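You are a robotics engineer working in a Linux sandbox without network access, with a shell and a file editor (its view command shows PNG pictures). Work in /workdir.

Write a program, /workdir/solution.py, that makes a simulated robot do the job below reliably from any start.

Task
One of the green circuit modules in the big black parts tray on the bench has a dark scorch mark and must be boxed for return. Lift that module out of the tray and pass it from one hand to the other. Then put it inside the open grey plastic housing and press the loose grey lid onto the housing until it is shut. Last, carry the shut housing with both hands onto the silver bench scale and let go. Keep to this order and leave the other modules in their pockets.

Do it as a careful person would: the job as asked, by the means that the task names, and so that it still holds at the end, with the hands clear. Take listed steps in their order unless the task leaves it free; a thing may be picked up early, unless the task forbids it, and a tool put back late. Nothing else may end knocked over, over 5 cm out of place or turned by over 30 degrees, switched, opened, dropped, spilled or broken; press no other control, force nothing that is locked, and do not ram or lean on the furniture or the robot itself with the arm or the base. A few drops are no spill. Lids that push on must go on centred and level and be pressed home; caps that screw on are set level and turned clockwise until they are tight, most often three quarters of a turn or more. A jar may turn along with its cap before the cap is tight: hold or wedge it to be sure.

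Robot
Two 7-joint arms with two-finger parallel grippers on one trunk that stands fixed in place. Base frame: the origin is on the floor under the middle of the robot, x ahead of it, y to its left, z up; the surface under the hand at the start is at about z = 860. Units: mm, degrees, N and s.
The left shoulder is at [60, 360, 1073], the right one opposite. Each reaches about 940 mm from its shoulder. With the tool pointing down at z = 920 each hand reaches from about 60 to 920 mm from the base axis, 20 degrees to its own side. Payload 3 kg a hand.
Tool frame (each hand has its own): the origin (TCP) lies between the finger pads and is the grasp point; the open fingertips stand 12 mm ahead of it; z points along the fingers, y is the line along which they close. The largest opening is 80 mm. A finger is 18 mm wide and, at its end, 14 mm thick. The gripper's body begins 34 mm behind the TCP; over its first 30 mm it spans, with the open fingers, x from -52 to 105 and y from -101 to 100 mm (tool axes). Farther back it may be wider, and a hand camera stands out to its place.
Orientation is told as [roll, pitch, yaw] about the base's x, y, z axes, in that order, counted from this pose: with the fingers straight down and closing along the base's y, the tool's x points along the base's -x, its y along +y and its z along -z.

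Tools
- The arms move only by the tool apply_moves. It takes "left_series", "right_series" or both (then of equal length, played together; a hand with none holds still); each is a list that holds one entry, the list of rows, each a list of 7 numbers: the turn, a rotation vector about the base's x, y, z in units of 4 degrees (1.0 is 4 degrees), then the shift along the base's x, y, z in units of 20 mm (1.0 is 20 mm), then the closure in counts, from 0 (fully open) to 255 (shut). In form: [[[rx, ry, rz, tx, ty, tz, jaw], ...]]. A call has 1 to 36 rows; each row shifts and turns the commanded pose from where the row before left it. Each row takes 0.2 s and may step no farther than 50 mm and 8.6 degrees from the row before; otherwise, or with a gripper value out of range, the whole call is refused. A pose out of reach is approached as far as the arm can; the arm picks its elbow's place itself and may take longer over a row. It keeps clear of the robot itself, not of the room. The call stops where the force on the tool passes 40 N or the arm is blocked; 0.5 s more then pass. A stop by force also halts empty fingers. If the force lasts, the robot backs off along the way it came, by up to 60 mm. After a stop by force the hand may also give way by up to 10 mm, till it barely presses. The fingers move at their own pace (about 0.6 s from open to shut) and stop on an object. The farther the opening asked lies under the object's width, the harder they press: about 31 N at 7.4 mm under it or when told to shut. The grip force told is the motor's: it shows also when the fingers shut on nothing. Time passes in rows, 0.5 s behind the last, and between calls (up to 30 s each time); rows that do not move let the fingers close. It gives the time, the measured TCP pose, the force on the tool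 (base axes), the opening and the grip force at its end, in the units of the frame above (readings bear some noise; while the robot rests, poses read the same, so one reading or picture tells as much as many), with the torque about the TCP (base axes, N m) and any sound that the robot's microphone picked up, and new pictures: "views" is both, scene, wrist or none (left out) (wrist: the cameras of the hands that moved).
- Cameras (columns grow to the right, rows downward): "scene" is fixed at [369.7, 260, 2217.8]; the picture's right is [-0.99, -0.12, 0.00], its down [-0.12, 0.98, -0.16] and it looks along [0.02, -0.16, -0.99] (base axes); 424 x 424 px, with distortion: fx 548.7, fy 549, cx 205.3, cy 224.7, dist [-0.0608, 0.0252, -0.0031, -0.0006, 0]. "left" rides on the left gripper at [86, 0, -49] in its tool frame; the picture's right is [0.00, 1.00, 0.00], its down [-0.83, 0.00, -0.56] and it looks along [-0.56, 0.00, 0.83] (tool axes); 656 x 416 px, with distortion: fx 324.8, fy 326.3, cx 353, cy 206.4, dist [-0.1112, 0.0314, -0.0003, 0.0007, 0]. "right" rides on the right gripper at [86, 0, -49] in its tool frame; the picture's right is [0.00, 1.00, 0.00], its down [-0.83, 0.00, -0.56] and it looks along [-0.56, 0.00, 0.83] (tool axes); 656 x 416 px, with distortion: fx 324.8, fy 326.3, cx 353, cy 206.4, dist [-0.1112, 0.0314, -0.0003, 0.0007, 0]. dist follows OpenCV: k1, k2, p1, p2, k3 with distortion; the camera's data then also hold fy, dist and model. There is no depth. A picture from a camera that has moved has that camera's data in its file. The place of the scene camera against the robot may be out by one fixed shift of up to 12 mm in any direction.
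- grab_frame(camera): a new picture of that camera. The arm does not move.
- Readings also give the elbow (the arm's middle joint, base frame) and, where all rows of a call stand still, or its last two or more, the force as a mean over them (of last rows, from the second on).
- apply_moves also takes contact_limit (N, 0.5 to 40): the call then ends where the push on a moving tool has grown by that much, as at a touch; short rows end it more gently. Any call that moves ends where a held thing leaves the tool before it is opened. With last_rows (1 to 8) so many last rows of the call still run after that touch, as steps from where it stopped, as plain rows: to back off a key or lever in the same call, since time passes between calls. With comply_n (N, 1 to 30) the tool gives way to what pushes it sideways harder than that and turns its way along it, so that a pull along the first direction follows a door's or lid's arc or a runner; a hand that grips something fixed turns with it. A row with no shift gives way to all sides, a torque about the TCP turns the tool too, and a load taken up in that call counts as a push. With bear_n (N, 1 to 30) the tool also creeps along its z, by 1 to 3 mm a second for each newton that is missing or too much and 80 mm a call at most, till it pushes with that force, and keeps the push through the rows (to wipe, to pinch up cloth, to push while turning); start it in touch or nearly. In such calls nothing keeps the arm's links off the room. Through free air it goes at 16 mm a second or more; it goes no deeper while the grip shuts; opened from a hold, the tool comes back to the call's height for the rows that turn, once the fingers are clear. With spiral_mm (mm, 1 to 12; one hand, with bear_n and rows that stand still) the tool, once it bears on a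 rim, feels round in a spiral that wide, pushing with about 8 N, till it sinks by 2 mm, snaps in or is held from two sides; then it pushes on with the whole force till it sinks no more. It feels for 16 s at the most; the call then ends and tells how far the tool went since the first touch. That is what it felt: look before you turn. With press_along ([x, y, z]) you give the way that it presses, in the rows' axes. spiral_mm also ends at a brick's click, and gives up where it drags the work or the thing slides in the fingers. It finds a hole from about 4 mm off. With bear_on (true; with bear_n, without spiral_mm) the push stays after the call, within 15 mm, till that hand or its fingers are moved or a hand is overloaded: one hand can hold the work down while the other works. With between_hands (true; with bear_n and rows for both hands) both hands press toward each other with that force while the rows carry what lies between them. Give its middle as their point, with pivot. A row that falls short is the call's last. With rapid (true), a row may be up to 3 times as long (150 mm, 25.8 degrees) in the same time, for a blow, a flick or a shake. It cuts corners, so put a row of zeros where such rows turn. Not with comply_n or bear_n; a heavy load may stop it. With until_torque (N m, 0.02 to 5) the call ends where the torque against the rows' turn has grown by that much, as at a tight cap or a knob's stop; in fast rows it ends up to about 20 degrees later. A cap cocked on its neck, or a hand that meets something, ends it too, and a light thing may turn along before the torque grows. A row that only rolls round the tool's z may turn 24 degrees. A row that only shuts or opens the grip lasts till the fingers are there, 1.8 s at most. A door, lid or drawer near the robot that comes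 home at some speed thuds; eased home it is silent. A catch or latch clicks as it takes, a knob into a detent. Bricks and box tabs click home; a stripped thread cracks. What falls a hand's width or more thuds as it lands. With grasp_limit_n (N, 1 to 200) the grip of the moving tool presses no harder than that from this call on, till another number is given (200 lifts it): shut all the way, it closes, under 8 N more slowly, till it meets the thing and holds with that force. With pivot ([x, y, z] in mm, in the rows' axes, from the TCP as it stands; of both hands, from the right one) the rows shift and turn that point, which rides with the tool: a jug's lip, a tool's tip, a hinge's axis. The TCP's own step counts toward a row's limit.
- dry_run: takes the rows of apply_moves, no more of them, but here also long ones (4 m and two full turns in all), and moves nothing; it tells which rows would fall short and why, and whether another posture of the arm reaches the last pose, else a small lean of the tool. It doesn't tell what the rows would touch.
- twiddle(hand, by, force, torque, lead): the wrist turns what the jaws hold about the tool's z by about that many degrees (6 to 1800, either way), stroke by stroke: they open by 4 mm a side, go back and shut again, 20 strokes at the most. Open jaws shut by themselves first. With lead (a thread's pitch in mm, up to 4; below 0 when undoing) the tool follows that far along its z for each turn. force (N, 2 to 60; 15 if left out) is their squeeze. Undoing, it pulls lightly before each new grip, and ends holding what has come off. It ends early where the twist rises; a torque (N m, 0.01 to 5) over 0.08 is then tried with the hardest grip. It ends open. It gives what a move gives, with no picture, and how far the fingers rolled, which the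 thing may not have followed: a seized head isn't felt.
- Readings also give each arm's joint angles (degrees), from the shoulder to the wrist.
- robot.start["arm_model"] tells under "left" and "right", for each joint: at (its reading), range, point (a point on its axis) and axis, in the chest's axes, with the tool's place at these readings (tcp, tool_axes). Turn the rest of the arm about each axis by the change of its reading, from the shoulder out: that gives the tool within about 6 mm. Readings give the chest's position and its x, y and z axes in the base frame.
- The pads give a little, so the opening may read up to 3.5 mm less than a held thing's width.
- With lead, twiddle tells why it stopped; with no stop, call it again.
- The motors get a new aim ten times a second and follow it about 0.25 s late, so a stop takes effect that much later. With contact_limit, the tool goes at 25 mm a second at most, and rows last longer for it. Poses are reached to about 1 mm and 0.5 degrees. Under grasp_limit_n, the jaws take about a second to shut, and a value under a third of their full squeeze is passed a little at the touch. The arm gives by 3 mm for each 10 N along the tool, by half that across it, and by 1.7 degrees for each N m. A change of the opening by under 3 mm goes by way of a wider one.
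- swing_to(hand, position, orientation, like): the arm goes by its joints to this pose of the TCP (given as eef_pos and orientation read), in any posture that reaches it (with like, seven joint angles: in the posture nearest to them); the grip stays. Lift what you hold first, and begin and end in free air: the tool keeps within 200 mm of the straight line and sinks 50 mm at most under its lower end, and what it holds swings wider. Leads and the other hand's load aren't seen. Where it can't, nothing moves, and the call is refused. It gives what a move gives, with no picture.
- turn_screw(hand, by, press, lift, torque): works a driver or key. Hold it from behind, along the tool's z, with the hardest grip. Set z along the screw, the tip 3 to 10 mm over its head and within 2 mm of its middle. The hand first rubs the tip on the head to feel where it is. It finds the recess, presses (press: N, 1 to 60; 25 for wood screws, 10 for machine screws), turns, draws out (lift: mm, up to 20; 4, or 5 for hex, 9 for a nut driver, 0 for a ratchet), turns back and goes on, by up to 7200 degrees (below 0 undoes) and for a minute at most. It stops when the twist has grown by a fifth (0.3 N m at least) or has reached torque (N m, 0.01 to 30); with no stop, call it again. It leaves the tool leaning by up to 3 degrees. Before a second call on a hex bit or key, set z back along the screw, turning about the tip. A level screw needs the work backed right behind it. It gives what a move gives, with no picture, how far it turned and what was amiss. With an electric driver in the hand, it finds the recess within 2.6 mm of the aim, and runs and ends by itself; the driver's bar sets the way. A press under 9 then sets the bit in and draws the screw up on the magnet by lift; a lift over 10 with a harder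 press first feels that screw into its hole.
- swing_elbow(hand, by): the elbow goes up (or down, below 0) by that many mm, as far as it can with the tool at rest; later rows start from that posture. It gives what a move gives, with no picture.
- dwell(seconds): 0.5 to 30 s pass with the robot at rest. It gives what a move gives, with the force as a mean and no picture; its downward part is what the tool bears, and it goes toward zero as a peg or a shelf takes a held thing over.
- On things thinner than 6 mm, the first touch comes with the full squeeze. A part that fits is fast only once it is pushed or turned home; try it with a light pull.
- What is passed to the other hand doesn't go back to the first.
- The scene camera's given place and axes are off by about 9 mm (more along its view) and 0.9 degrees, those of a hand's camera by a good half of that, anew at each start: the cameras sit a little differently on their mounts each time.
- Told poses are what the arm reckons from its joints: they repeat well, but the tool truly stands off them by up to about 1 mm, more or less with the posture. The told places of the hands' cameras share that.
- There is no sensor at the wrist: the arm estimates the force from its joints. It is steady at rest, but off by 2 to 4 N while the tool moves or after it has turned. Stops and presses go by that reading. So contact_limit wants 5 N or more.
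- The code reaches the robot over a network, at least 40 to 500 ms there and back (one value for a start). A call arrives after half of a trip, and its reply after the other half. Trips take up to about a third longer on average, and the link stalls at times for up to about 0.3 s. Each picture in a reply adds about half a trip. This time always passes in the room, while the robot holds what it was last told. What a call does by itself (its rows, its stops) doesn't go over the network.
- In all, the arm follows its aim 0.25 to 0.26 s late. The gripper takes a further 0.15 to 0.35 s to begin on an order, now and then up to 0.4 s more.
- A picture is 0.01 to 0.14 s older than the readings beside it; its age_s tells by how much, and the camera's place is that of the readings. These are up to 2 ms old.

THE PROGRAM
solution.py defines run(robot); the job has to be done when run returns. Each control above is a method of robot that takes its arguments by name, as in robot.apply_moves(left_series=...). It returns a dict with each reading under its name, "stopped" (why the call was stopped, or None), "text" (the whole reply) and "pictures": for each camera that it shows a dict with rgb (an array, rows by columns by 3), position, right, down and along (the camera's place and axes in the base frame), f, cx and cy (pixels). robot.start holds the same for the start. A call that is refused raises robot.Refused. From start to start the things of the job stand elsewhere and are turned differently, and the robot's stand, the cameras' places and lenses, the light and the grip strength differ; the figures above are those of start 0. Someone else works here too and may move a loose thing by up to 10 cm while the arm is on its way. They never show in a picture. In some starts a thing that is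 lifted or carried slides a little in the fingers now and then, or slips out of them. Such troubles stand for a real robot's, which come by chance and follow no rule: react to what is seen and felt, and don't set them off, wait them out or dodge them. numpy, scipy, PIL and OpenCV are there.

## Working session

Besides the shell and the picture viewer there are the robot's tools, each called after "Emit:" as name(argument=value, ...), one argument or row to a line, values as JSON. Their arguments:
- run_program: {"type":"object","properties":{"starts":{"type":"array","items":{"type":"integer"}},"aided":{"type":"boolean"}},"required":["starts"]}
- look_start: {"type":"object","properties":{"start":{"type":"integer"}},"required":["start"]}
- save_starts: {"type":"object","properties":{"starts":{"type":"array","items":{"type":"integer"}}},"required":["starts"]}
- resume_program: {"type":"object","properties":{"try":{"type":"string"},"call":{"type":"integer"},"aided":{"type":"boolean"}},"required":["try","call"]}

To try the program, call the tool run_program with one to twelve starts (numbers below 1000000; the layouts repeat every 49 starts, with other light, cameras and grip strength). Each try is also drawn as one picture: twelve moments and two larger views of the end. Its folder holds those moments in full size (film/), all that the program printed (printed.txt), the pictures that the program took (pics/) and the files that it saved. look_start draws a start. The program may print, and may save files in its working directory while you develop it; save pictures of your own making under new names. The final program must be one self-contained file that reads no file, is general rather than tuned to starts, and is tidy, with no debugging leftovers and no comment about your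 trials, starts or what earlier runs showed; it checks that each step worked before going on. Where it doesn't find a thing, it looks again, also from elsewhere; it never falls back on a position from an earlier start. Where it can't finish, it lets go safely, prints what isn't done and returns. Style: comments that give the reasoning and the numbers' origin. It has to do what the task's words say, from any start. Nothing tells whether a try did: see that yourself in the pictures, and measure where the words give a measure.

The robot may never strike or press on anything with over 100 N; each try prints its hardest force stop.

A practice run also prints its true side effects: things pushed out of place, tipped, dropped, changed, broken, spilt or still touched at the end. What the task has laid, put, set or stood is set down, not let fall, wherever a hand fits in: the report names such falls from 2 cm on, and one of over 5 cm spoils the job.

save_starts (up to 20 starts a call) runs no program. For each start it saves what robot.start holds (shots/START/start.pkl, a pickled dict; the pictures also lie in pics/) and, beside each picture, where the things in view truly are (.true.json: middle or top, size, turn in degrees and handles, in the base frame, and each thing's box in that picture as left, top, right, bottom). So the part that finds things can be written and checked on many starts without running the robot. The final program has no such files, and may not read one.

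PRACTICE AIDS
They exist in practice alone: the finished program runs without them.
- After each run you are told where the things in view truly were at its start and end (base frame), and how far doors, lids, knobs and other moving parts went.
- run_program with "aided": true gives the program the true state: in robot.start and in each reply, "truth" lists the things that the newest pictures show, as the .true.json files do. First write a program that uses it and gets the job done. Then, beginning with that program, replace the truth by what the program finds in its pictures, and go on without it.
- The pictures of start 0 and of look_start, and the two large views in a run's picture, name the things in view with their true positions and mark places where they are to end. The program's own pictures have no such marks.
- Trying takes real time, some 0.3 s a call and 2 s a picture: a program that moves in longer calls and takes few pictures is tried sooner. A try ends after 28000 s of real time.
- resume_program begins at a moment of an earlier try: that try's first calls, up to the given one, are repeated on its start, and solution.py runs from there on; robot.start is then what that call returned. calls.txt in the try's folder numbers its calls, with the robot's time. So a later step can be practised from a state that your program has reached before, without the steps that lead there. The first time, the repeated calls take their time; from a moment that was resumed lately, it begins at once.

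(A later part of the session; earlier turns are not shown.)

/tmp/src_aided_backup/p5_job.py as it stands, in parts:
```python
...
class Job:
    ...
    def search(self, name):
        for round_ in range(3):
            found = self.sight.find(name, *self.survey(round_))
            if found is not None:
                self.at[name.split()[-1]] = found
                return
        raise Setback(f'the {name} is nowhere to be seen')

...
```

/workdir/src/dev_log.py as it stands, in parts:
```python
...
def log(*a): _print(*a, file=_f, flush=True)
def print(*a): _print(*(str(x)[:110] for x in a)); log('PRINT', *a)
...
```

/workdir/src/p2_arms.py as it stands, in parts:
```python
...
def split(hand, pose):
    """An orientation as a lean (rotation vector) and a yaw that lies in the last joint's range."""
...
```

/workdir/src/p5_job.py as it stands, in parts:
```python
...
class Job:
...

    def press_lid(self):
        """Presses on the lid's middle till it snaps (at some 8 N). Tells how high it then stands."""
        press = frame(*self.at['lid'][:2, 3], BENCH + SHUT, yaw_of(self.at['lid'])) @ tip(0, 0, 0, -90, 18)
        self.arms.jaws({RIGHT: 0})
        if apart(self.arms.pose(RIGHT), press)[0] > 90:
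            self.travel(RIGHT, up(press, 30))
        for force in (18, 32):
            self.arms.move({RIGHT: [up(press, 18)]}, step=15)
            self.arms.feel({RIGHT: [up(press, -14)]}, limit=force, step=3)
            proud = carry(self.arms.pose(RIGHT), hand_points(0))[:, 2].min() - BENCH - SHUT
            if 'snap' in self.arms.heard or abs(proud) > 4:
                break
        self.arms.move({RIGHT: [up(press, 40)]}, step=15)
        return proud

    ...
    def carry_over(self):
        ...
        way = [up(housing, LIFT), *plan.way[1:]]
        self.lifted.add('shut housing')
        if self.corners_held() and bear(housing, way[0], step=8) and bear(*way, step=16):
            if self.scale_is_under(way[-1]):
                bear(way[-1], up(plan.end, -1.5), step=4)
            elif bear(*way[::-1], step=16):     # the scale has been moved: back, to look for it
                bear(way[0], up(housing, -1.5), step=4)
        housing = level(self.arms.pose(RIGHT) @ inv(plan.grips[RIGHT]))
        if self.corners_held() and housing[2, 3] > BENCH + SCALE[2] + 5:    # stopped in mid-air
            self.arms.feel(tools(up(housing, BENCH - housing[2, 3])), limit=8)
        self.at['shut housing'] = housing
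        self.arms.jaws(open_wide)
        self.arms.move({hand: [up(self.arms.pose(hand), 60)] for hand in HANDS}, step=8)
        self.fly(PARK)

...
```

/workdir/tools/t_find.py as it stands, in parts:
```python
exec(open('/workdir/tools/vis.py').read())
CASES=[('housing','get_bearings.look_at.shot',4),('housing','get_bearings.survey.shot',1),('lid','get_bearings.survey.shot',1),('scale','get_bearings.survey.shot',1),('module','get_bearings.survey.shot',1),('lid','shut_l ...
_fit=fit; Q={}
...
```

Emit:
run_program(
  starts=[0,20],
  aided=true,
)

```text
start 0: the program ran to its end; ended at 305 s after 140 calls; force stops 0; side effects: none; picture: runs/013_start0/film.png
truly, at the start (base frame, mm): scorched control module middle [684.0, 54.0, 924.0], turned 0.0 degrees; module housing middle [433.0, -11.0, 879.0], turned 92.0 degrees; bench scale middle [409.0, 260.0, 869.0], turned 21.0 degrees; housing lid middle [450.0, -230.0, 913.0], turned -90.0 degrees; bench scale tare button middle [491.0, 200.0, 879.0], slid to -0.0 (shut 0.0, open 2.0); yellow lot label middle [602.0, 79.0, 906.0], turned -90.0 degrees; green test button middle [645.0, 367.0, 921.0], slid to -0.0 (shut 0.0, open 4.0); control module middle [684.0, -267.0, 924.0], turned 0.0 degrees; duct tape middle [430.0, -230.0, 884.0], turned -90.0 degrees; control module middle [684.0, -426.0, 924.0], turned 0.0 degrees; tester lid middle [796.0, 445.0, 963.0], turned to 0.0 degrees (shut 0.0, open 100.0); sprung test probes middle [785.0, 444.0, 935.0], slid to -0.0 (shut 0.0, open 5.0); tester power switch middle [645.0, 525.0, 927.0], turned to 0.0 degrees (shut 0.0, open 90.0); control module middle [787.0, -106.0, 924.0], turned 0.0 degrees; control module middle [786.0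, -426.0, 924.0], turned 0.0 degrees; control module middle [890.0, 53.0, 924.0], turned 0.0 degrees
truly, at the end (base frame, mm): scorched control module middle [406.0, 257.0, 897.0], turned -74.0 degrees; module housing middle [406.0, 256.0, 897.0], turned 106.0 degrees; bench scale middle [409.0, 260.0, 869.0], turned 21.0 degrees; tester power switch middle [645.0, 525.0, 927.0], turned to 0.0 degrees (shut 0.0, open 90.0); control module middle [684.0, -426.0, 924.0], turned 0.0 degrees; green test button middle [645.0, 367.0, 921.0], slid to -0.0 (shut 0.0, open 4.0); housing lid middle [407.0, 257.0, 914.0], turned -74.0 degrees; duct tape middle [430.0, -230.0, 884.0], turned -90.0 degrees; control module middle [684.0, -267.0, 924.0], turned 0.0 degrees; bench scale tare button middle [491.0, 200.0, 879.0], slid to -0.0 (shut 0.0, open 2.0); tester lid middle [796.0, 445.0, 963.0], turned to 0.0 degrees (shut 0.0, open 100.0); sprung test probes middle [785.0, 444.0, 935.0], slid to -0.0 (shut 0.0, open 5.0); control module middle [786.0, -426.0, 924.0], turned 0.0 degrees
truly, parts that move: bench scale tare button slides from 0 (shut) to 2 (open) mm: -0 at the start, -0 to -0 on the way, -0 at the end; green test button slides from 0 (shut) to 4 (open) mm: -0 at the start, -0 to -0 on the way, -0 at the end; tester lid turns from 0 (shut) to 100 (open) degrees: 0 at the start, 0 to 0 on the way, 0 at the end; sprung test probes slides from 0 (shut) to 5 (open) mm: -0 at the start, -0 to -0 on the way, -0 at the end; tester power switch turns from 0 (shut) to 90 (open) degrees: 0 at the start, 0 to 0 on the way, 0 at the end; right bench drawer slides from 0 (shut) to 220 (open) mm: 0 at the start, 0 to 0 on the way, 0 at the end

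start 20: the program ran to its end; ended at 486 s after 199 calls; force stops 1, the hardest at 40 N; side effects: none; picture: runs/013_start20/film.png
truly, at the start (base frame, mm): scorched control module middle [634.0, 137.0, 924.0], turned 0.0 degrees; module housing middle [400.0, -3.0, 879.0], turned -90.0 degrees; bench scale middle [388.0, 179.0, 869.0], turned 103.0 degrees; control module middle [634.0, -184.0, 924.0], turned 0.0 degrees; housing lid middle [400.0, -130.0, 913.0], turned -90.0 degrees; control module middle [634.0, -343.0, 924.0], turned 0.0 degrees; duct tape middle [380.0, -130.0, 884.0], turned -90.0 degrees; yellow lot label middle [552.0, 162.0, 906.0], turned -90.0 degrees; control module middle [737.0, -23.0, 924.0], turned 0.0 degrees; control module middle [736.0, -343.0, 924.0], turned 0.0 degrees; bench scale tare button middle [459.0, 252.0, 879.0], slid to -0.0 (shut 0.0, open 2.0); control module middle [841.0, -184.0, 924.0], turned 0.0 degrees; bench parts tray middle [840.0, -103.0, 912.0], turned 0.0 degrees; green test button middle [595.0, 467.0, 921.0], slid to -0.0 (shut 0.0, open 4.0); control module middle [840.0, -344.0, 924.0], turned 0.0 degrees; control module middle [840.0, 136.0, 924.0], turned 0.0 degrees
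truly, at the end (base frame, mm): scorched control module middle [417.0, 5.0, 879.0], turned -89.0 degrees; module housing middle [420.0, 5.0, 879.0], turned -90.0 degrees; bench scale middle [388.0, 179.0, 869.0], turned 103.0 degrees; green test button middle [595.0, 467.0, 921.0], slid to -0.0 (shut 0.0, open 4.0); tester power switch middle [595.0, 625.0, 927.0], turned to 0.0 degrees (shut 0.0, open 90.0); control module middle [634.0, -343.0, 924.0], turned 0.0 degrees; tester lid middle [746.0, 545.0, 963.0], turned to 0.0 degrees (shut 0.0, open 100.0); sprung test probes middle [735.0, 544.0, 935.0], slid to -0.0 (shut 0.0, open 5.0); bench scale tare button middle [459.0, 252.0, 879.0], slid to -0.0 (shut 0.0, open 2.0); control module middle [736.0, -343.0, 924.0], turned 0.0 degrees; control module middle [634.0, -184.0, 924.0], turned 0.0 degrees; duct tape middle [380.0, -130.0, 884.0], turned -90.0 degrees; yellow lot label middle [552.0, 162.0, 906.0], turned -90.0 degrees
truly, parts that move: bench scale tare button slides from 0 (shut) to 2 (open) mm: -0 at the start, -0 to -0 on the way, -0 at the end; green test button slides from 0 (shut) to 4 (open) mm: -0 at the start, -0 to -0 on the way, -0 at the end; right bench drawer slides from 0 (shut) to 220 (open) mm: 0 at the start, 0 to 0 on the way, 0 at the end; tester lid turns from 0 (shut) to 100 (open) degrees: 0 at the start, 0 to 0 on the way, 0 at the end; sprung test probes slides from 0 (shut) to 5 (open) mm: -0 at the start, -0 to -0 on the way, -0 at the end; tester power switch turns from 0 (shut) to 90 (open) degrees: 0 at the start, 0 to 0 on the way, 0 at the end
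Setback: there is no room to work at the housing
Setback: there is no room to work at the housing
Setback: there is no room to work at the housing
Setback: there is no room to work at the housing
Setback: there is no room to work at the housing
Setback: there is no room to work at the housing
Setback: there is no room to work at the housing
Setback: there is no room to work at the housing
Setback: there is no room to work at the housing
Setback: there is no room to work at the housing
Setback: there is no room to work at the housing
Setback: there is no room to work at the housing
Not done: carrying the housing onto the scale
```

```bash
cd /workdir; cat > tools/ev.py <<'E'
import sys,re,glob
# ev.py [-a] runs...: events of a run (-a: every measurement)
A='-a' in sys.argv; args=[a for a in sys.argv[1:] if a!='-a']
for d in [g for a in args for g in sorted(glob.glob(f'/workdir/runs/{a}'))]:
    print('==',d.split('/')[-1]); prev=''; n=''
    for l in open(d+'/log.txt'):
        l=l.rstrip()
        if l[:1].isdigit(): n=l.split()[0]
        show='PRINT' in l or 'HEARD' in l or l.startswith(('cpu','Trace','  File')) or 'Error' in l
        if 'STOP' in l and 'press_lid' not in l: show=True
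        if 'PIC' in l and '|' in l and A: show=True
        if l.startswith('    '):
            m=re.search(r'err \[(.*?)\] yaw (\S+) tilt (\S+)/(\d+)',l); q=re.search(r' q(\S+)',l)
            if A or not (m or q or 'slide None' in l or 'mounts' in l): show=True
            if m and n.isdigit() and int(n)>24:
                e=[abs(float(x)) for x in m[1].split()]
                if max(e[:2])>2.4 or e[2]>3 or abs(float(m[2]))>1.5 or abs(float(m[3])-float(m[4]))>2: show=True
            if q and float(q[1])<0.5: show=True
            l=n+l[2:]
        if show and l!=prev:
            prev=l
            l=re.sub(r' J\[.*?\]','',l); l=re.sub(r'(\d)\.0\b',r'\1',l); l=re.sub(r' +',' ',l).replace('the force on the tool changed by as much as was asked','touch').replace('box_module.','').replace('locate.look_at','loc').replace('stopped in ','')
            l=re.sub(r'; the commanded.*?( HEARD|$)',r'\1',l)
            print(l[:210])
E
python3 tools/ev.py -a 013_start0; python3 tools/ev.py 013_start20 | head -30
```

```text
== 013_start0
3 PIC left get_bearings.look_at | module ([684, 54, 924], 0, 0) | housing ([433, -11, 879], 92, 0) | scale ([409, 260, 869], 21, 0) | lid ([450, -230, 913], -90, 0) | tape ([430, -230, 884], -90, 0)
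5 spot housing 1 q0.82 err [-2.8 2. -5.4] yaw -0.2 tilt 0.2/0 cpu 0
7 spot housing 1 q0.90 err [-1.9 1.3 -5.8] yaw -0.2 tilt 0.2/0 cpu 0
18 spot housing 1 q0.88 err [ 5.1 -4.2 -1.4] yaw 0.4 tilt 0.1/0 cpu 0
28 spot lid 1 q0.74 err [-0.1 -2.1 0. ] yaw 0.3 tilt 0.2/0 cpu 1
30 spot lid 1 q0.68 err [ 0.2 -0.2 -0.2] yaw 0.3 tilt 0.2/0 cpu 0
33 spot scale 1 q0.72 err [-1. -1.1 3.6] yaw 0.1 tilt 0.4/0 cpu 1
35 spot scale 1 q0.78 err [-1.3 0. 0. ] yaw -0 tilt 0.3/0 cpu 0
35 mounts [-2.1 -1.3 -5.9 0.2 -0. 0.1] [ 5.4 2.5 -1.6 -0.2 -0.1 0. ]
35 furniture err: edge -2 front -3 left 19 tester -19 -5
38 spot housing 1 q0.87 err [ 0.2 -1.5 0.2] yaw 0.3 tilt 0.1/0 cpu 0
38 slide (array([ -0.5, -12. , 0. , 0. , 0. , 0. ]), 3.5) cpu 1
42 track housing q0.82 err [ 0.6 -0.4 -1.4] yaw 0 tilt 0.6/0 moved [ 0.4 1.3 -1.6 0.7 -0.2 -0.2]
51 PIC right make_room.loc | housing ([419, -10, 879], 92, 0)
51 spot housing 1 q0.88 err [ 0.3 -1.4 0.6] yaw 0.8 tilt 0.1/0 cpu 0
51 slide None cpu 0
55 spot module 1 q0.68 err [-3.5 0.2 2.8] yaw 0.2 tilt 0.3/0 cpu 1
57 spot module 1 q0.69 err [-1.3 -0.4 1.3] yaw -0.4 tilt 0.1/0 cpu 0
60 track module q0.64 err [-0.7 -0.5 -0.1] yaw -0 tilt 0.8/0 moved [ 0.4 0. -1.4 0.5 0.5 0.4]
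68 PIC right pass_over | module ([517, 99, 959], -90, 0)
68 in_hand module q0.59 err [-1. -1.5 0.7] yaw 0.5 tilt 1.5/0 vs nominal [-0.2 -2.2 -0.3 0.8 -1.4 0.4]
70 pass_over module side q0.60 err [-1. -2. 1.2] yaw 0.5 tilt 0.8/0 moved [-0.2 -0.6 0.5 -0.4 0.5 -0. ]
77 PIC right put_module_in | module ([421, -10, 978], -87, 16)
77 in_hand module side q0.60 err [-1. -1.8 1.1] yaw 0.6 tilt 15.7/16 vs nominal [ 0.4 -0.6 0.5 -0.2 -0.1 0. ]
78 track housing q0.67 err [ 0.2 -1.4 0.6] yaw 0.7 tilt 0.4/0 moved [ 0. 0.1 -0. 0.1 -0.4 -0. ]
80 t174 put_module_in.feel 13 r [406, -40, 906] F[-1, 1, 1] w73.4 STOP row 13 (right hand): touch
81 PIC right put_module_in | module ([423, -9, 897], -87, 16)
85 PIC right module_is_in.loc | module ([420, -10, 879], -87, 0) | housing ([419, -9, 879], 93, 0)
85 spot module 1 q0.82 err [-0.3 -0.9 0.5] yaw -0 tilt 0.2/0 cpu 0
87 spot housing 1 q0.88 err [ 0.4 -0.9 0.5] yaw 0 tilt 0/0 cpu 0
87 slide None cpu 0
89 spot lid 1 q0.67 err [-0.2 -0.1 -0.4] yaw 0.3 tilt 0.4/0 cpu 1
92 track lid q0.82 err [ 0.5 -2.1 -0. ] yaw 0.3 tilt 0.2/0 moved [ 0.6 -2.1 0.3 0.5 -0.2 0. ]
98 PIC right shut_lid.put_lid_on | lid ([361, -12, 982], -88, 1)
98 in_hand lid q0.75 err [ 1. -2.3 0.1] yaw 0.8 tilt 0.7/1 vs nominal [ 1.3 0.3 0.3 0.5 0.2 -0.3]
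99 track housing q0.82 err [ 0.3 -1.8 -0. ] yaw 0.1 tilt 0/0 moved [-0. -0.9 -0.5 0. -0.1 0.1]
104 t218 shut_lid.put_lid_on.feel 5 r [467, -44, 909] F[1, -1, 1] w43 STOP row 5 (right hand): touch
109 t228 shut_lid.press_lid.feel 11 r [420, -14, 916] F[-1, -1, 3] w0 STOP row 9 (right hand): touch HEARD snap
110 proud 0.7
113 PIC right shut_lid.lid_lies_on.loc | module ([425, -13, 879], -87, 0) | housing ([425, -13, 879], 93, 0) | lid ([425, -13, 896], -87, 0)
113 spot lid 1 q0.73 err [ 0.2 -0.1 -0.1] yaw 0.1 tilt 0.3/0 cpu 1
117 spot scale 1 q0.78 err [-1. -0.2 0.1] yaw -0 tilt 0.3/0 cpu 0
120 spot shut housing 1 q0.74 err [ 0.2 -0.3 -1. ] yaw 0.1 tilt 0.4/0 cpu 1
120 slide None cpu 0
125 track shut housing q0.58 err [ 0.1 -0.7 0.3] yaw -0.1 tilt 0.6/0 moved [ 0.1 -0.3 1.3 0.2 -0.5 -0.2]
128 t276 weigh.carry_over.jaws 6 l [484, 38, 885] F[4, 3, 3] w24.6 r [364, -65, 885] F[-4, -2, 1] w22.6 HEARD pop
131 PIC left weigh.carry_over.scale_is_under | module ([408, 260, 922], -73, 1) | housing ([408, 259, 922], 107, 1) | lid ([409, 260, 939], -73, 1)
132 scale_is_under scale q0.63 err [-0.9 1. 0.4] yaw -0 tilt 0.2/0 moved [ 0.1 1.1 0.2 -0.5 -0.2 0. ]
134 t291 weigh.carry_over.jaws 6 l [451, 322, 900] F[0, -1, 0] w53.9 r [365, 195, 900] F[1, 0, 0] w54.2 HEARD snap
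139 PIC left weigh.is_on_scale.loc | module ([406, 257, 897], -74, 0) | housing ([406, 256, 897], 106, 0) | lid ([407, 257, 914], -74, 0)
139 spot shut housing 1 q0.77 err [-1.2 -0.3 -1.4] yaw 0.2 tilt 0.3/0 cpu 1
cpu 18.723062961
== 013_start20
35 furniture err: edge 2 front -3 left -0 tester -17 -7
38 slide (array([-11.9, 12.1, 0. , 0. , 0. , 0. ]), 3.5) cpu 2
55 spot module 1 q0.72 err [-0.5 -1.3 4.3] yaw -0.6 tilt 0.3/0 cpu 1
62 t134 pick.take_up.grasp.feel 7 l [604, 180, 940] F[2, 1, 0] w29.5 STOP row 7 (left hand): the force on the tool passed its limit at 40 N (the readings are from after the
70 pass_over module side q0.46 err [-1.9 -0.2 1.2] yaw 0.4 tilt 1.4/1 moved [-1.1 -0.4 1. 0.1 -0.5 -0.2]
77 in_hand module side q0.59 err [-2.7 0.1 1.6] yaw -0.5 tilt 14.7/15 vs nominal [-0.4 0.8 1. 0.1 1.1 -0.1]
104 t225 shut_lid.put_lid_on.feel 6 r [461, -28, 909] F[0, -2, 2] w43.1 STOP row 5 (right hand): touch
109 t234 shut_lid.press_lid.feel 11 r [413, 6, 916] F[-1, 0, 3] w0 STOP row 9 (right hand): touch HEARD snap
110 proud 0.8
PRINT Setback: there is no room to work at the housing
PRINT Not done: carrying the housing onto the scale
cpu 126.66891111
```

```bash
cd /workdir; grep -n "heard" runs/01[012]_*/log.txt | sed 's/ J\[[^]]*\]//g; s/STOP.*heard/heard/' | cut -c1-190; sed -n '/^56 /,/^66 /p' runs/013_start20/log.txt | sed 's/ J\[[^]]*\]//g' | cut -c1-250; sed -n '/^126 /,/^136 /p' runs/013_start0/log.txt | sed 's/ J\[[^]]*\]//g' | cut -c1-250; grep -h "weigh.jaws.*F.*w[12]" runs/012*/log.txt | sed 's/ J\[[^]]*\]//g'
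```

```text
runs/011_start0/log.txt:98:89 t184 shut_lid.feel 8 r [423, -14, 916] F[-2, 1, 1] w0.0 heard: snap | stopped in row 8 (right hand): the force on the tool changed by as much as was asked; the 
runs/012_start1/log.txt:85:77 t148 shut_lid.feel 8 r [513, -76, 915] F[-2, 1, 0] w0.0 heard: snap | stopped in row 8 (right hand): the force on the tool changed by as much as was asked; the 
runs/012_start20/log.txt:98:89 t171 shut_lid.feel 8 r [413, 5, 917] F[-2, 1, 2] w0.0 heard: snap | stopped in row 8 (right hand): the force on the tool changed by as much as was asked; the c
runs/012_start24/log.txt:98:89 t179 shut_lid.feel 8 r [352, 68, 916] F[0, 1, 3] w0.0 heard: snap | stopped in row 8 (right hand): the force on the tool changed by as much as was asked; the c
runs/012_start24/log.txt:131:120 t252 weigh 6 l [376, 148, 930] F[2, 5, 0] w25.6 r [312, 1, 930] F[-4, -7, -2] w23.2  heard: pop
runs/012_start24/log.txt:137:125 t266 weigh.jaws 6 l [391, 530, 901] F[0, -2, 2] w54.0 r [329, 387, 902] F[0, -2, -1] w54.4  heard: snap
runs/012_start28/log.txt:85:77 t172 shut_lid.feel 8 r [381, 18, 916] F[0, 0, 2] w0.0 heard: snap | stopped in row 8 (right hand): the force on the tool changed by as much as was asked; the c
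runs/012_start28/log.txt:105:96 t226 weigh 32 l [477, 481, 930] F[3, 7, -2] w25.7 r [414, 334, 928] F[-4, -9, -2] w20.5  heard: pop
runs/012_start28/log.txt:110:100 t233 weigh.jaws 6 l [475, 478, 901] F[1, -2, 0] w54.3 r [414, 336, 902] F[1, 0, 0] w54.3  heard: snap
runs/012_start36/log.txt:132:118 t227 shut_lid.feel 8 r [496, 117, 916] F[1, 0, 2] w0.0 heard: snap | stopped in row 8 (right hand): the force on the tool changed by as much as was asked; th
runs/012_start4/log.txt:98:89 t191 shut_lid.feel 8 r [471, 70, 916] F[-2, -1, 1] w0.0 heard: snap | stopped in row 8 (right hand): the force on the tool changed by as much as was asked; the 
runs/012_start46/log.txt:94:85 t194 shut_lid.let_go.jaws 6 r [468, 114, 909] F[0, -1, 0] w56.2  heard: snap
runs/012_start5/log.txt:116:105 t200 shut_lid.feel 8 r [433, -16, 916] F[-2, 0, 2] w0.0 heard: snap | stopped in row 8 (right hand): the force on the tool changed by as much as was asked; th
56 t125 box_module.pick.take_up.locate.look_at.travel.move 8 l [688, 166, 1044] F[4, 4, -2] w79.9  
57 PIC left box_module.pick.take_up.locate.look_at  
    spot module 1 q0.75 err [1.  0.5 1.4] yaw -0.6 tilt 0.5/0 cpu 0
58 t128 box_module.pick.take_up.grasp.jaws 6 l [688, 167, 1044] F[3, 4, -2] w29.5  
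59 t131 box_module.pick.take_up.grasp.travel.move 11 l [605, 180, 1006] F[2, 4, -2] w29.5  
60 PIC left box_module.pick.take_up.grasp  
    track module q0.64 err [0.6 0.7 0.6] yaw -0.4 tilt 0.8/0 moved [-0.7  0.2 -0.8 -0.   0.7  0.2]
61 t132 box_module.pick.take_up.grasp.move 3 l [605, 181, 968] F[0, 3, -2] w29.5  
62 t134 box_module.pick.take_up.grasp.feel 7 l [604, 180, 940] F[2, 1, 0] w29.5 STOP stopped in row 7 (left hand): the force on the tool passed its limit at 40 N (the readings are from after the  
63 t136 box_module.pick.take_up.grasp.shut_on.jaws 6 l [604, 180, 940] F[1, 0, 0] w15.8  
64 t138 box_module.pick.take_up.move 5 l [604, 180, 965] F[2, -1, -3] w15.8  
65 t143 box_module.pass_over.travel.move 20 l [454, 51, 975] F[0, -5, 0] w15.8  
66 t145 box_module.pass_over.jaws 6 r [421, -500, 1112] F[1, 0, 0] w79.9  
126 t269 weigh.carry_over.move 4 l [481, 37, 936] F[1, -2, -2] w54.1 r [366, -64, 936] F[-2, 1, -2] w54.1  
127 t272 weigh.carry_over.feel 11 l [482, 37, 884] F[1, -1, 0] w54.1 r [366, -64, 886] F[2, 1, 2] w54.1  
128 t276 weigh.carry_over.jaws 6 l [484, 38, 885] F[4, 3, 3] w24.6 r [364, -65, 885] F[-4, -2, 1] w22.6  HEARD pop
129 t278 weigh.carry_over.bear 6 l [485, 38, 929] F[5, 3, 0] w24.2 r [364, -65, 929] F[-3, -4, -1] w22.1  
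130 t286 weigh.carry_over.bear 24 l [453, 325, 929] F[8, 6, 0] w22.1 r [363, 193, 927] F[-6, -11, -1] w20.6  
131 PIC left weigh.carry_over.scale_is_under  | module ([408.0, 260.0, 922.0], -73.0, 1) | housing ([408.0, 259.0, 922.0], 107.0, 1) | lid ([409.0, 260.0, 939.0], -73.0, 1) 
132 PIC right weigh.carry_over.scale_is_under  
    scale_is_under scale q0.63 err [-0.9  1.   0.4] yaw -0.0 tilt 0.2/0 moved [ 0.1  1.1  0.2 -0.5 -0.2  0. ]
133 t289 weigh.carry_over.bear 8 l [454, 326, 903] F[7, 12, 10] w21.9 r [362, 193, 903] F[-7, -12, 10] w20.3  
134 t291 weigh.carry_over.jaws 6 l [451, 322, 900] F[0, -1, 0] w53.9 r [365, 195, 900] F[1, 0, 0] w54.2  HEARD snap
135 t293 weigh.carry_over.move 8 l [451, 323, 960] F[0, -1, 0] w53.9 r [365, 195, 961] F[0, 0, 0] w54.2  
136 t297 weigh.carry_over.move 17 l [420, 530, 1113] F[2, 0, 0] w53.9 r [419, -500, 1112] F[2, 2, 1] w54.2  
94 t189 weigh.jaws 6 l [577, -32, 884] F[5, 4, -1] w21.8 r [447, -127, 884] F[-6, -3, 0] w22.9  
119 t250 weigh.jaws 6 l [376, 147, 884] F[3, 7, -2] w25.6 r [311, 1, 886] F[-5, -7, 0] w24.8  
94 t215 weigh.jaws 6 l [411, 87, 885] F[3, 6, 0] w27.5 r [348, -59, 885] F[-3, -6, -1] w23.2  
134 t264 weigh.jaws 6 l [506, 191, 884] F[0, 7, 0] w24.2 r [492, 30, 886] F[-1, -8, 0] w22.1  
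106 t233 weigh.jaws 6 l [467, 146, 885] F[1, 6, 0] w27.6 r [480, -14, 885] F[0, -4, 0] w21.4  
106 t249 weigh.jaws 6 l [435, 190, 884] F[3, 7, 0] w22.9 r [395, 39, 885] F[-2, -5, 1] w29.1  
110 t224 weigh.jaws 6 l [407, 190, 885] F[4, 2, 0] w27.4 r [264, 115, 886] F[-4, -2, 0] w22.4  
122 t240 weigh.jaws 6 l [381, 39, 884] F[-7, 7, 0] w18.5 r [491, -76, 885] F[4, -4, 0] w28.1  
```

```bash
cd /workdir; rm -f view/*.png; python3 - <<'E'
import cv2,numpy as np
a=[cv2.imread(f'runs/013_start0/c{n}.png')[216:,150:550] for n in (131,132)]
cv2.imwrite('view/pop.png',cv2.resize(np.vstack([np.clip(x*1.8,0,255) for x in a]).astype(np.uint8),None,fx=2.5,fy=2.5,interpolation=cv2.INTER_CUBIC))
E
```

```text
(no output)
```

View /workdir/view/pop.png

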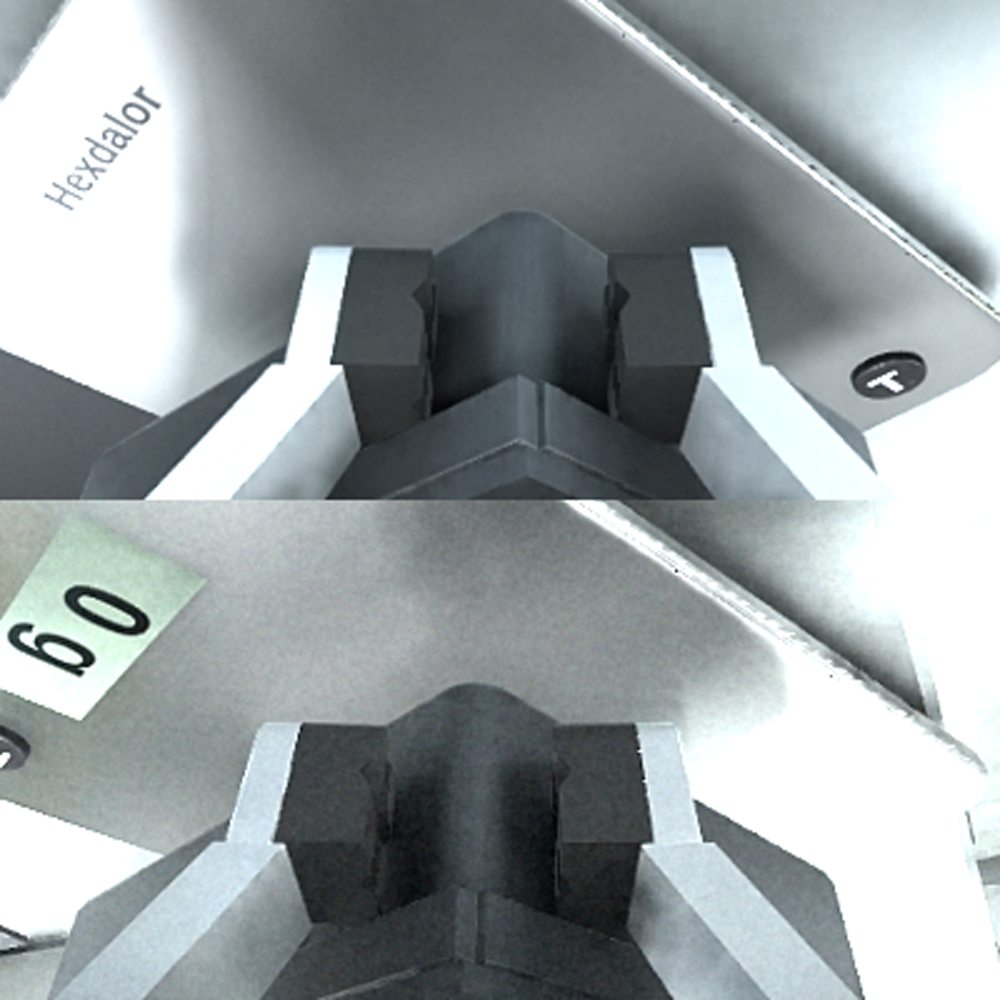

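```bash
cd /workdir; cat build.sh; wc -l src/*.py; cat src/p1_geo.py src/p2_arms.py
```

```text
#!/bin/bash
# build.sh [dev_*.py ...]: solution.py = the parts, plus the named hooks
cd /workdir/src; cat p1_geo.py p2_arms.py p3_sight.py p4_plan.py p5_job.py "$@" > ../solution.py; python3 -m py_compile ../solution.py && wc -l ../solution.py
   84 src/dev_log.py
  204 src/p1_geo.py
   84 src/p2_arms.py
  424 src/p3_sight.py
  128 src/p4_plan.py
  545 src/p5_job.py
 1469 total
"""Box the scorched module, shut the housing and carry it onto the bench scale.

Lengths are in mm and angles in degrees. Poses are 4x4 matrices in the base frame.
"""
import itertools
from collections import namedtuple

import cv2
import numpy as np
import scipy.fft
from scipy.ndimage import gaussian_filter, gaussian_filter1d, map_coordinates
from scipy.optimize import least_squares
from scipy.spatial.transform import Rotation

LEFT, RIGHT = 'left', 'right'
HANDS = (LEFT, RIGHT)
BENCH = 860.0


class Setback(Exception):
    """A step did not go as planned; the job looks afresh and goes on from what it sees."""


# ---------------------------------------------------------------- poses

inv = np.linalg.inv
DOWN = np.diag([-1.0, 1.0, -1.0, 1.0])      # the tool at orientation [0, 0, 0]


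def frame(x=0.0, y=0.0, z=0.0, yaw=0.0, pitch=0.0, roll=0.0):
    pose = np.eye(4)
    pose[:3, :3] = Rotation.from_euler('xyz', [roll, pitch, yaw], degrees=True).as_matrix()
    pose[:3, 3] = x, y, z
    return pose


def twist(step):
    """The pose of a shift and a rotation vector, six numbers."""
    pose = np.eye(4)
    pose[:3, :3] = Rotation.from_rotvec(step[3:], degrees=True).as_matrix()
    pose[:3, 3] = step[:3]
    return pose


def untwist(pose):
    return np.r_[pose[:3, 3], Rotation.from_matrix(pose[:3, :3]).as_rotvec(degrees=True)]


def apart(one, other):
    """Distance and angle between two poses."""
    step = untwist(inv(one) @ other)
    return np.linalg.norm(step[:3]), np.linalg.norm(step[3:])


def tip(x, y, z, yaw=0.0, pitch=0.0):
    """The tool with the middle of its fingertips (12 ahead of the TCP) at x, y, z.

    At yaw 0 the camera is on the -x side; a positive pitch raises it.
    """
    return frame(x, y, z, yaw, pitch) @ DOWN @ frame(z=-12)


def up(pose, height):
    return frame(z=height) @ pose


def carry(pose, points):
    """Points given in a frame, or in each of several, told in that frame's parent."""
    return points @ np.swapaxes(pose[..., :3, :3], -1, -2) + pose[..., None, :3, 3]


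def wrap(angle):
    return (angle + 180) % 360 - 180


def yaw_of(pose):
    return np.degrees(np.arctan2(pose[1, 0], pose[0, 0]))


def tilt_of(pose):
    return np.degrees(np.arccos(np.clip(pose[2, 2], -1, 1)))


def level(pose):
    return frame(*pose[:3, 3], yaw_of(pose))


def facing(pose, other):
    """The pose or its half turn, whichever is nearer the other: the open housing looks alike in both."""
    return pose if pose[:3, 0] @ other[:3, 0] > 0 else pose @ frame(yaw=180)


def way_between(start, end, bow=0.0):
    """Level poses from one to another, on a line that bows out along x by so much."""
    turn = wrap(yaw_of(end) - yaw_of(start))
    return np.array([frame(*start[:3, 3] + share * (end[:3, 3] - start[:3, 3])
                           + (bow * np.sin(np.pi * share), 0, 0), yaw_of(start) + share * turn)
                     for share in np.linspace(0, 1, 9)])


# ---------------------------------------------------------------- the parts and how they are held
# Sizes are those of the parts themselves. Each frame lies under the middle of its part, the
# lid's on top of it. The module's connector and the lid's window are both on the +y side.

HOUSING = np.array([51.0, 64.0, 38.0])      # half width, half length, height
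LID = np.array([55.0, 68.0, 10.0])
SCALE = np.array([85.0, 110.0, 18.0])
FLOOR = 4.0                                 # the housing's floor
SHUT = 41.5                                 # top of the shut lid: the walls and its plate
TARE_BUTTON = np.array([55.0, -85.5, 18.0])
TRAY_HEIGHT, TESTER_HEIGHT, STAND_HEIGHT = 105.0, 73.0, 48.0

Grip = namedtuple('Grip', 'pose opening width')     # tool in the part's frame, jaws open, jaws shut

# The connector (44 x 16, 20 high) is all that stands out of a pocket. Holding its -x end and
# leaning that way leaves the notched side of the board free for the other hand.
CONNECTOR = Grip(tip(-28, 43, 18, 0, -14), 30, 15.6)
# The board is 86 x 112, but only 74 across from its notch: the one span that the jaws can take.
NOTCH = Grip(tip(28, -18.5, 4, 180, -17), 80, 73.5)
# One finger in the lid's window, the other on its edge. The camera is raised clear of the tray.
WINDOW = Grip(tip(33.5, 45.6, -5, -90, 18), 56, 43.0)
# Upright grips by which a part that has slipped out can be moved to where those above have room:
# across or along the connector, and from the lid's window to its side or its end.
SPARE_GRIPS = {name: [Grip(tip(x, y, z, yaw + half), opening, width)
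                      for x, y, z, yaw, opening, width in grips for half in (0, 180)]
               for name, grips in (('module', [(-15, 43, 19, 0, 30, 15.6), (-15.6, 43, 19, 90, 60, 44.0)]),
                                   ('lid', [(33.5, 44.5, -6, 90, 56, 43.0), (-15, 62.2, -6, 0, 22, 11.5)]))}

# A finger (14 thick) does not fit in the 4.5 gap between module and wall. So the module goes in
# +y edge first, tilted just so far that the finger on its -y edge stays over the wall. With the
# low edge at y = 52, the tilted connector and the high edge both clear the walls by about 3.
SEAT = frame(-41.5, 53, FLOOR) @ twist([0, 0, 0, -13.5, -7.5, 0]) @ frame(43, -56, 0)


# ---------------------------------------------------------------- room for the arms

SHOULDER = {LEFT: np.array([60.0, 360.0, 1073.0]), RIGHT: np.array([60.0, -360.0, 1073.0])}
# An obstacle: a rectangle, grown all round by a radius, that stands up to a z in the base frame.
Box = namedtuple('Box', 'pose half_x half_y radius top')


def hand_points(opening):
    """Points on the hull of the gripper, in the tool frame."""
    def swept(profile, ys):
        return [(x, y, z) for x, z in profile for y in ys]
    pad = opening / 2
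    points = swept([(-9, 12), (9, 12), (-9, -5), (9, -5)], (-pad - 14, -pad, pad, pad + 14))
    points += swept([(-11, -23), (11, -23)], (-pad - 25, pad + 25))
    points += swept([(s * x, z) for s in (-1, 1) for x, z in ((17, -34), (27, -55), (32, -80))],
                    np.linspace(-101, 101, 9))                                   # body
    points += swept([(-52, -45), (-52, -83)], (-17, 17))                         # block at its back
    points += swept([(90, -47), (72, -56), (110, -70), (90, -83)], (-25, 0, 25))  # camera
    points += [(50 * np.cos(a), 50 * np.sin(a), z)
               for a in np.arange(8) * np.pi / 4 for z in (-105, -170)]          # wrist
    return np.array(points, float)


def outline(half_x, half_y, z=0.0):
    """Points round a rectangle, about 25 apart."""
    xs, ys = (np.linspace(-half, half, int(half / 12) + 2) for half in (half_x, half_y))
    return np.array([(x, y, z) for x in xs for y in ys if abs(x) == half_x or abs(y) == half_y])


def outside(excess):
    """Signed distance from a box, given by how much each coordinate exceeds the box's."""
    return np.linalg.norm(np.maximum(excess, 0), axis=-1) + np.minimum(excess.max(-1), 0)


def clearance(poses, points, boxes):
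    """For each pose, the least distance from the points that it carries to any of the boxes."""
    least = np.full(np.shape(poses)[:-2], 200.0)
    for box in boxes:
        local = carry(inv(box.pose) @ poses, points)
        out = np.abs(local[..., :2]) - (box.half_x, box.half_y)
        out = np.stack([outside(out) - box.radius, local[..., 2] + box.pose[2, 3] - box.top], -1)
        least = np.minimum(least, outside(out).min(-1))
    return least


def wrist_of(hand, poses):
    """The last joint's place and the wrist's middle (207 behind the TCP, then 88 aside)."""
    along = poses[..., :3, 2]
    joint = poses[..., :3, 3] - 207 * along
    aside = SHOULDER[hand] - joint
    aside -= (aside * along).sum(-1, keepdims=True) * along
    return joint, joint + 88 * aside / np.linalg.norm(aside, axis=-1, keepdims=True)


def in_reach(hand, poses):
    """Whether the arm can take these poses in its natural posture, elbow up.

    Stretched, shoulder and wrist are 719 apart. The last joint ranges from -209 to 119, which
    leaves a gap of 16 to each side of 135; 20 more allow for where the arm puts its elbow.
    """
    joint, wrist = wrist_of(hand, poses)
    stretch = np.linalg.norm(wrist - SHOULDER[hand], axis=-1)
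    x, y = ((poses[..., :3, axis] * (wrist - joint)).sum(-1) for axis in (0, 1))
    roll = np.degrees(np.arctan2(y, x)) * (1 if hand == LEFT else -1)
    return (stretch > 200) & (stretch < 708) & (np.abs(wrap(roll - 135)) > 36)


def room(hand, poses, opening, boxes):
    """The gripper's clearance at these poses; far below zero where the arm cannot get there."""
    return np.where(in_reach(hand, poses), clearance(poses, hand_points(opening), boxes), -200.0)


# ---------------------------------------------------------------- moving the arms

def split(hand, pose):
    """An orientation as a lean (rotation vector) and a yaw that lies in the last joint's range."""
    along = pose[:3, 2]
    axis = np.cross([0, 0, -1], along)
    sine = np.linalg.norm(axis)
    lean = axis / max(sine, 1e-9) * np.degrees(np.arctan2(sine, -along[2]))
    bearing = pose[:2, 3] - SHOULDER[hand][:2]
    middle = np.degrees(np.arctan2(bearing[1], bearing[0])) + (-45 if hand == LEFT else 45)
    yaw = yaw_of(twist([0, 0, 0, *-lean]) @ pose @ DOWN)
    return np.r_[lean, middle + wrap(yaw - middle)]


def join(place, angles):
    return twist([*place, *angles[:3]]) @ frame(yaw=angles[3]) @ DOWN


class Arms:
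    """Turns poses into rows, and keeps the latest readings."""

    def __init__(self, robot):
        self.robot = robot
        self.now = robot.start
        self.jaw = {hand: 0 for hand in HANDS}
        self.heard = ''     # what the microphone has picked up

    def pose(self, hand):
        roll, pitch, yaw = self.now[hand + '_orientation']
        return frame(*self.now[hand + '_eef_pos'], yaw, pitch, roll) @ DOWN

    def width(self, hand):
        return self.now[hand + '_gripper_width']

    def rows(self, ways, step):
        """Rows through each hand's poses, at most step mm and 7.5 degrees (of 8.6 allowed) each."""
        rows = {hand: [] for hand in ways}
        for leg in range(len(next(iter(ways.values()))) - 1):
            ends = {hand: [np.r_[pose[:3, 3], split(hand, pose)] for pose in way[leg:leg + 2]]
                    for hand, way in ways.items()}
            count = int(np.ceil(max(max(np.linalg.norm((b - a)[:3]) / step,
                                        (np.linalg.norm((b - a)[3:6]) + abs((b - a)[6])) / 7.5)
                                    for a, b in ends.values())))
            for hand, (a, b) in ends.items():
                poses = [join(point[:3], point[3:]) for point in np.linspace(a, b, count + 1)]
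                for before, after in zip(poses, poses[1:]):
                    turn = untwist(after @ inv(before))[3:]
                    shift = after[:3, 3] - before[:3, 3]
                    rows[hand].append([*(turn / 4).tolist(), *(shift / 20).tolist(), self.jaw[hand]])
        return rows

    def play(self, rows, **options):
        """Plays rows, 36 to a call, and tells why the robot stopped early, if it did."""
        for first in range(0, len(next(iter(rows.values()))), 36):
            series = {hand + '_series': [rows[hand][first:first + 36]] for hand in rows}
            self.now = self.robot.apply_moves(**series, **options)
            self.heard += self.now['text'].partition('heard:')[2].partition('\n')[0]
            if self.now['stopped']:
                return self.now['stopped']
        return None

    def move(self, ways, step=40):
        """Takes each hand through its poses, where nothing is to be met."""
        stopped = self.play(self.rows({hand: [self.pose(hand), *ways[hand]] for hand in ways}, step))
        if stopped:
            raise Setback(f'a move was stopped ({stopped})')
        for hand, way in ways.items():
            distance, angle = apart(self.pose(hand), way[-1])
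            if distance > 8 or angle > 4:
                raise Setback(f'the {hand} hand fell short by {distance:.0f} mm')

    def feel(self, ways, limit=6, step=5):
        """Goes slowly through the poses, till a touch. Returns how many mm were left to go."""
        self.play(self.rows({hand: [self.pose(hand), *ways[hand]] for hand in ways}, step),
                  contact_limit=limit)
        return max(apart(self.pose(hand), way[-1])[0] for hand, way in ways.items())

    def jaws(self, openings, squeeze=200):
        """Sets the openings (0: shut and squeeze). The fingers need up to 0.75 + 0.6 s for it."""
        for hand, opening in openings.items():
            self.jaw[hand] = round(255 * (1 - opening / 80))
        self.play({hand: [[0] * 6 + [self.jaw[hand]]] * 6 for hand in openings}, grasp_limit_n=squeeze)
```

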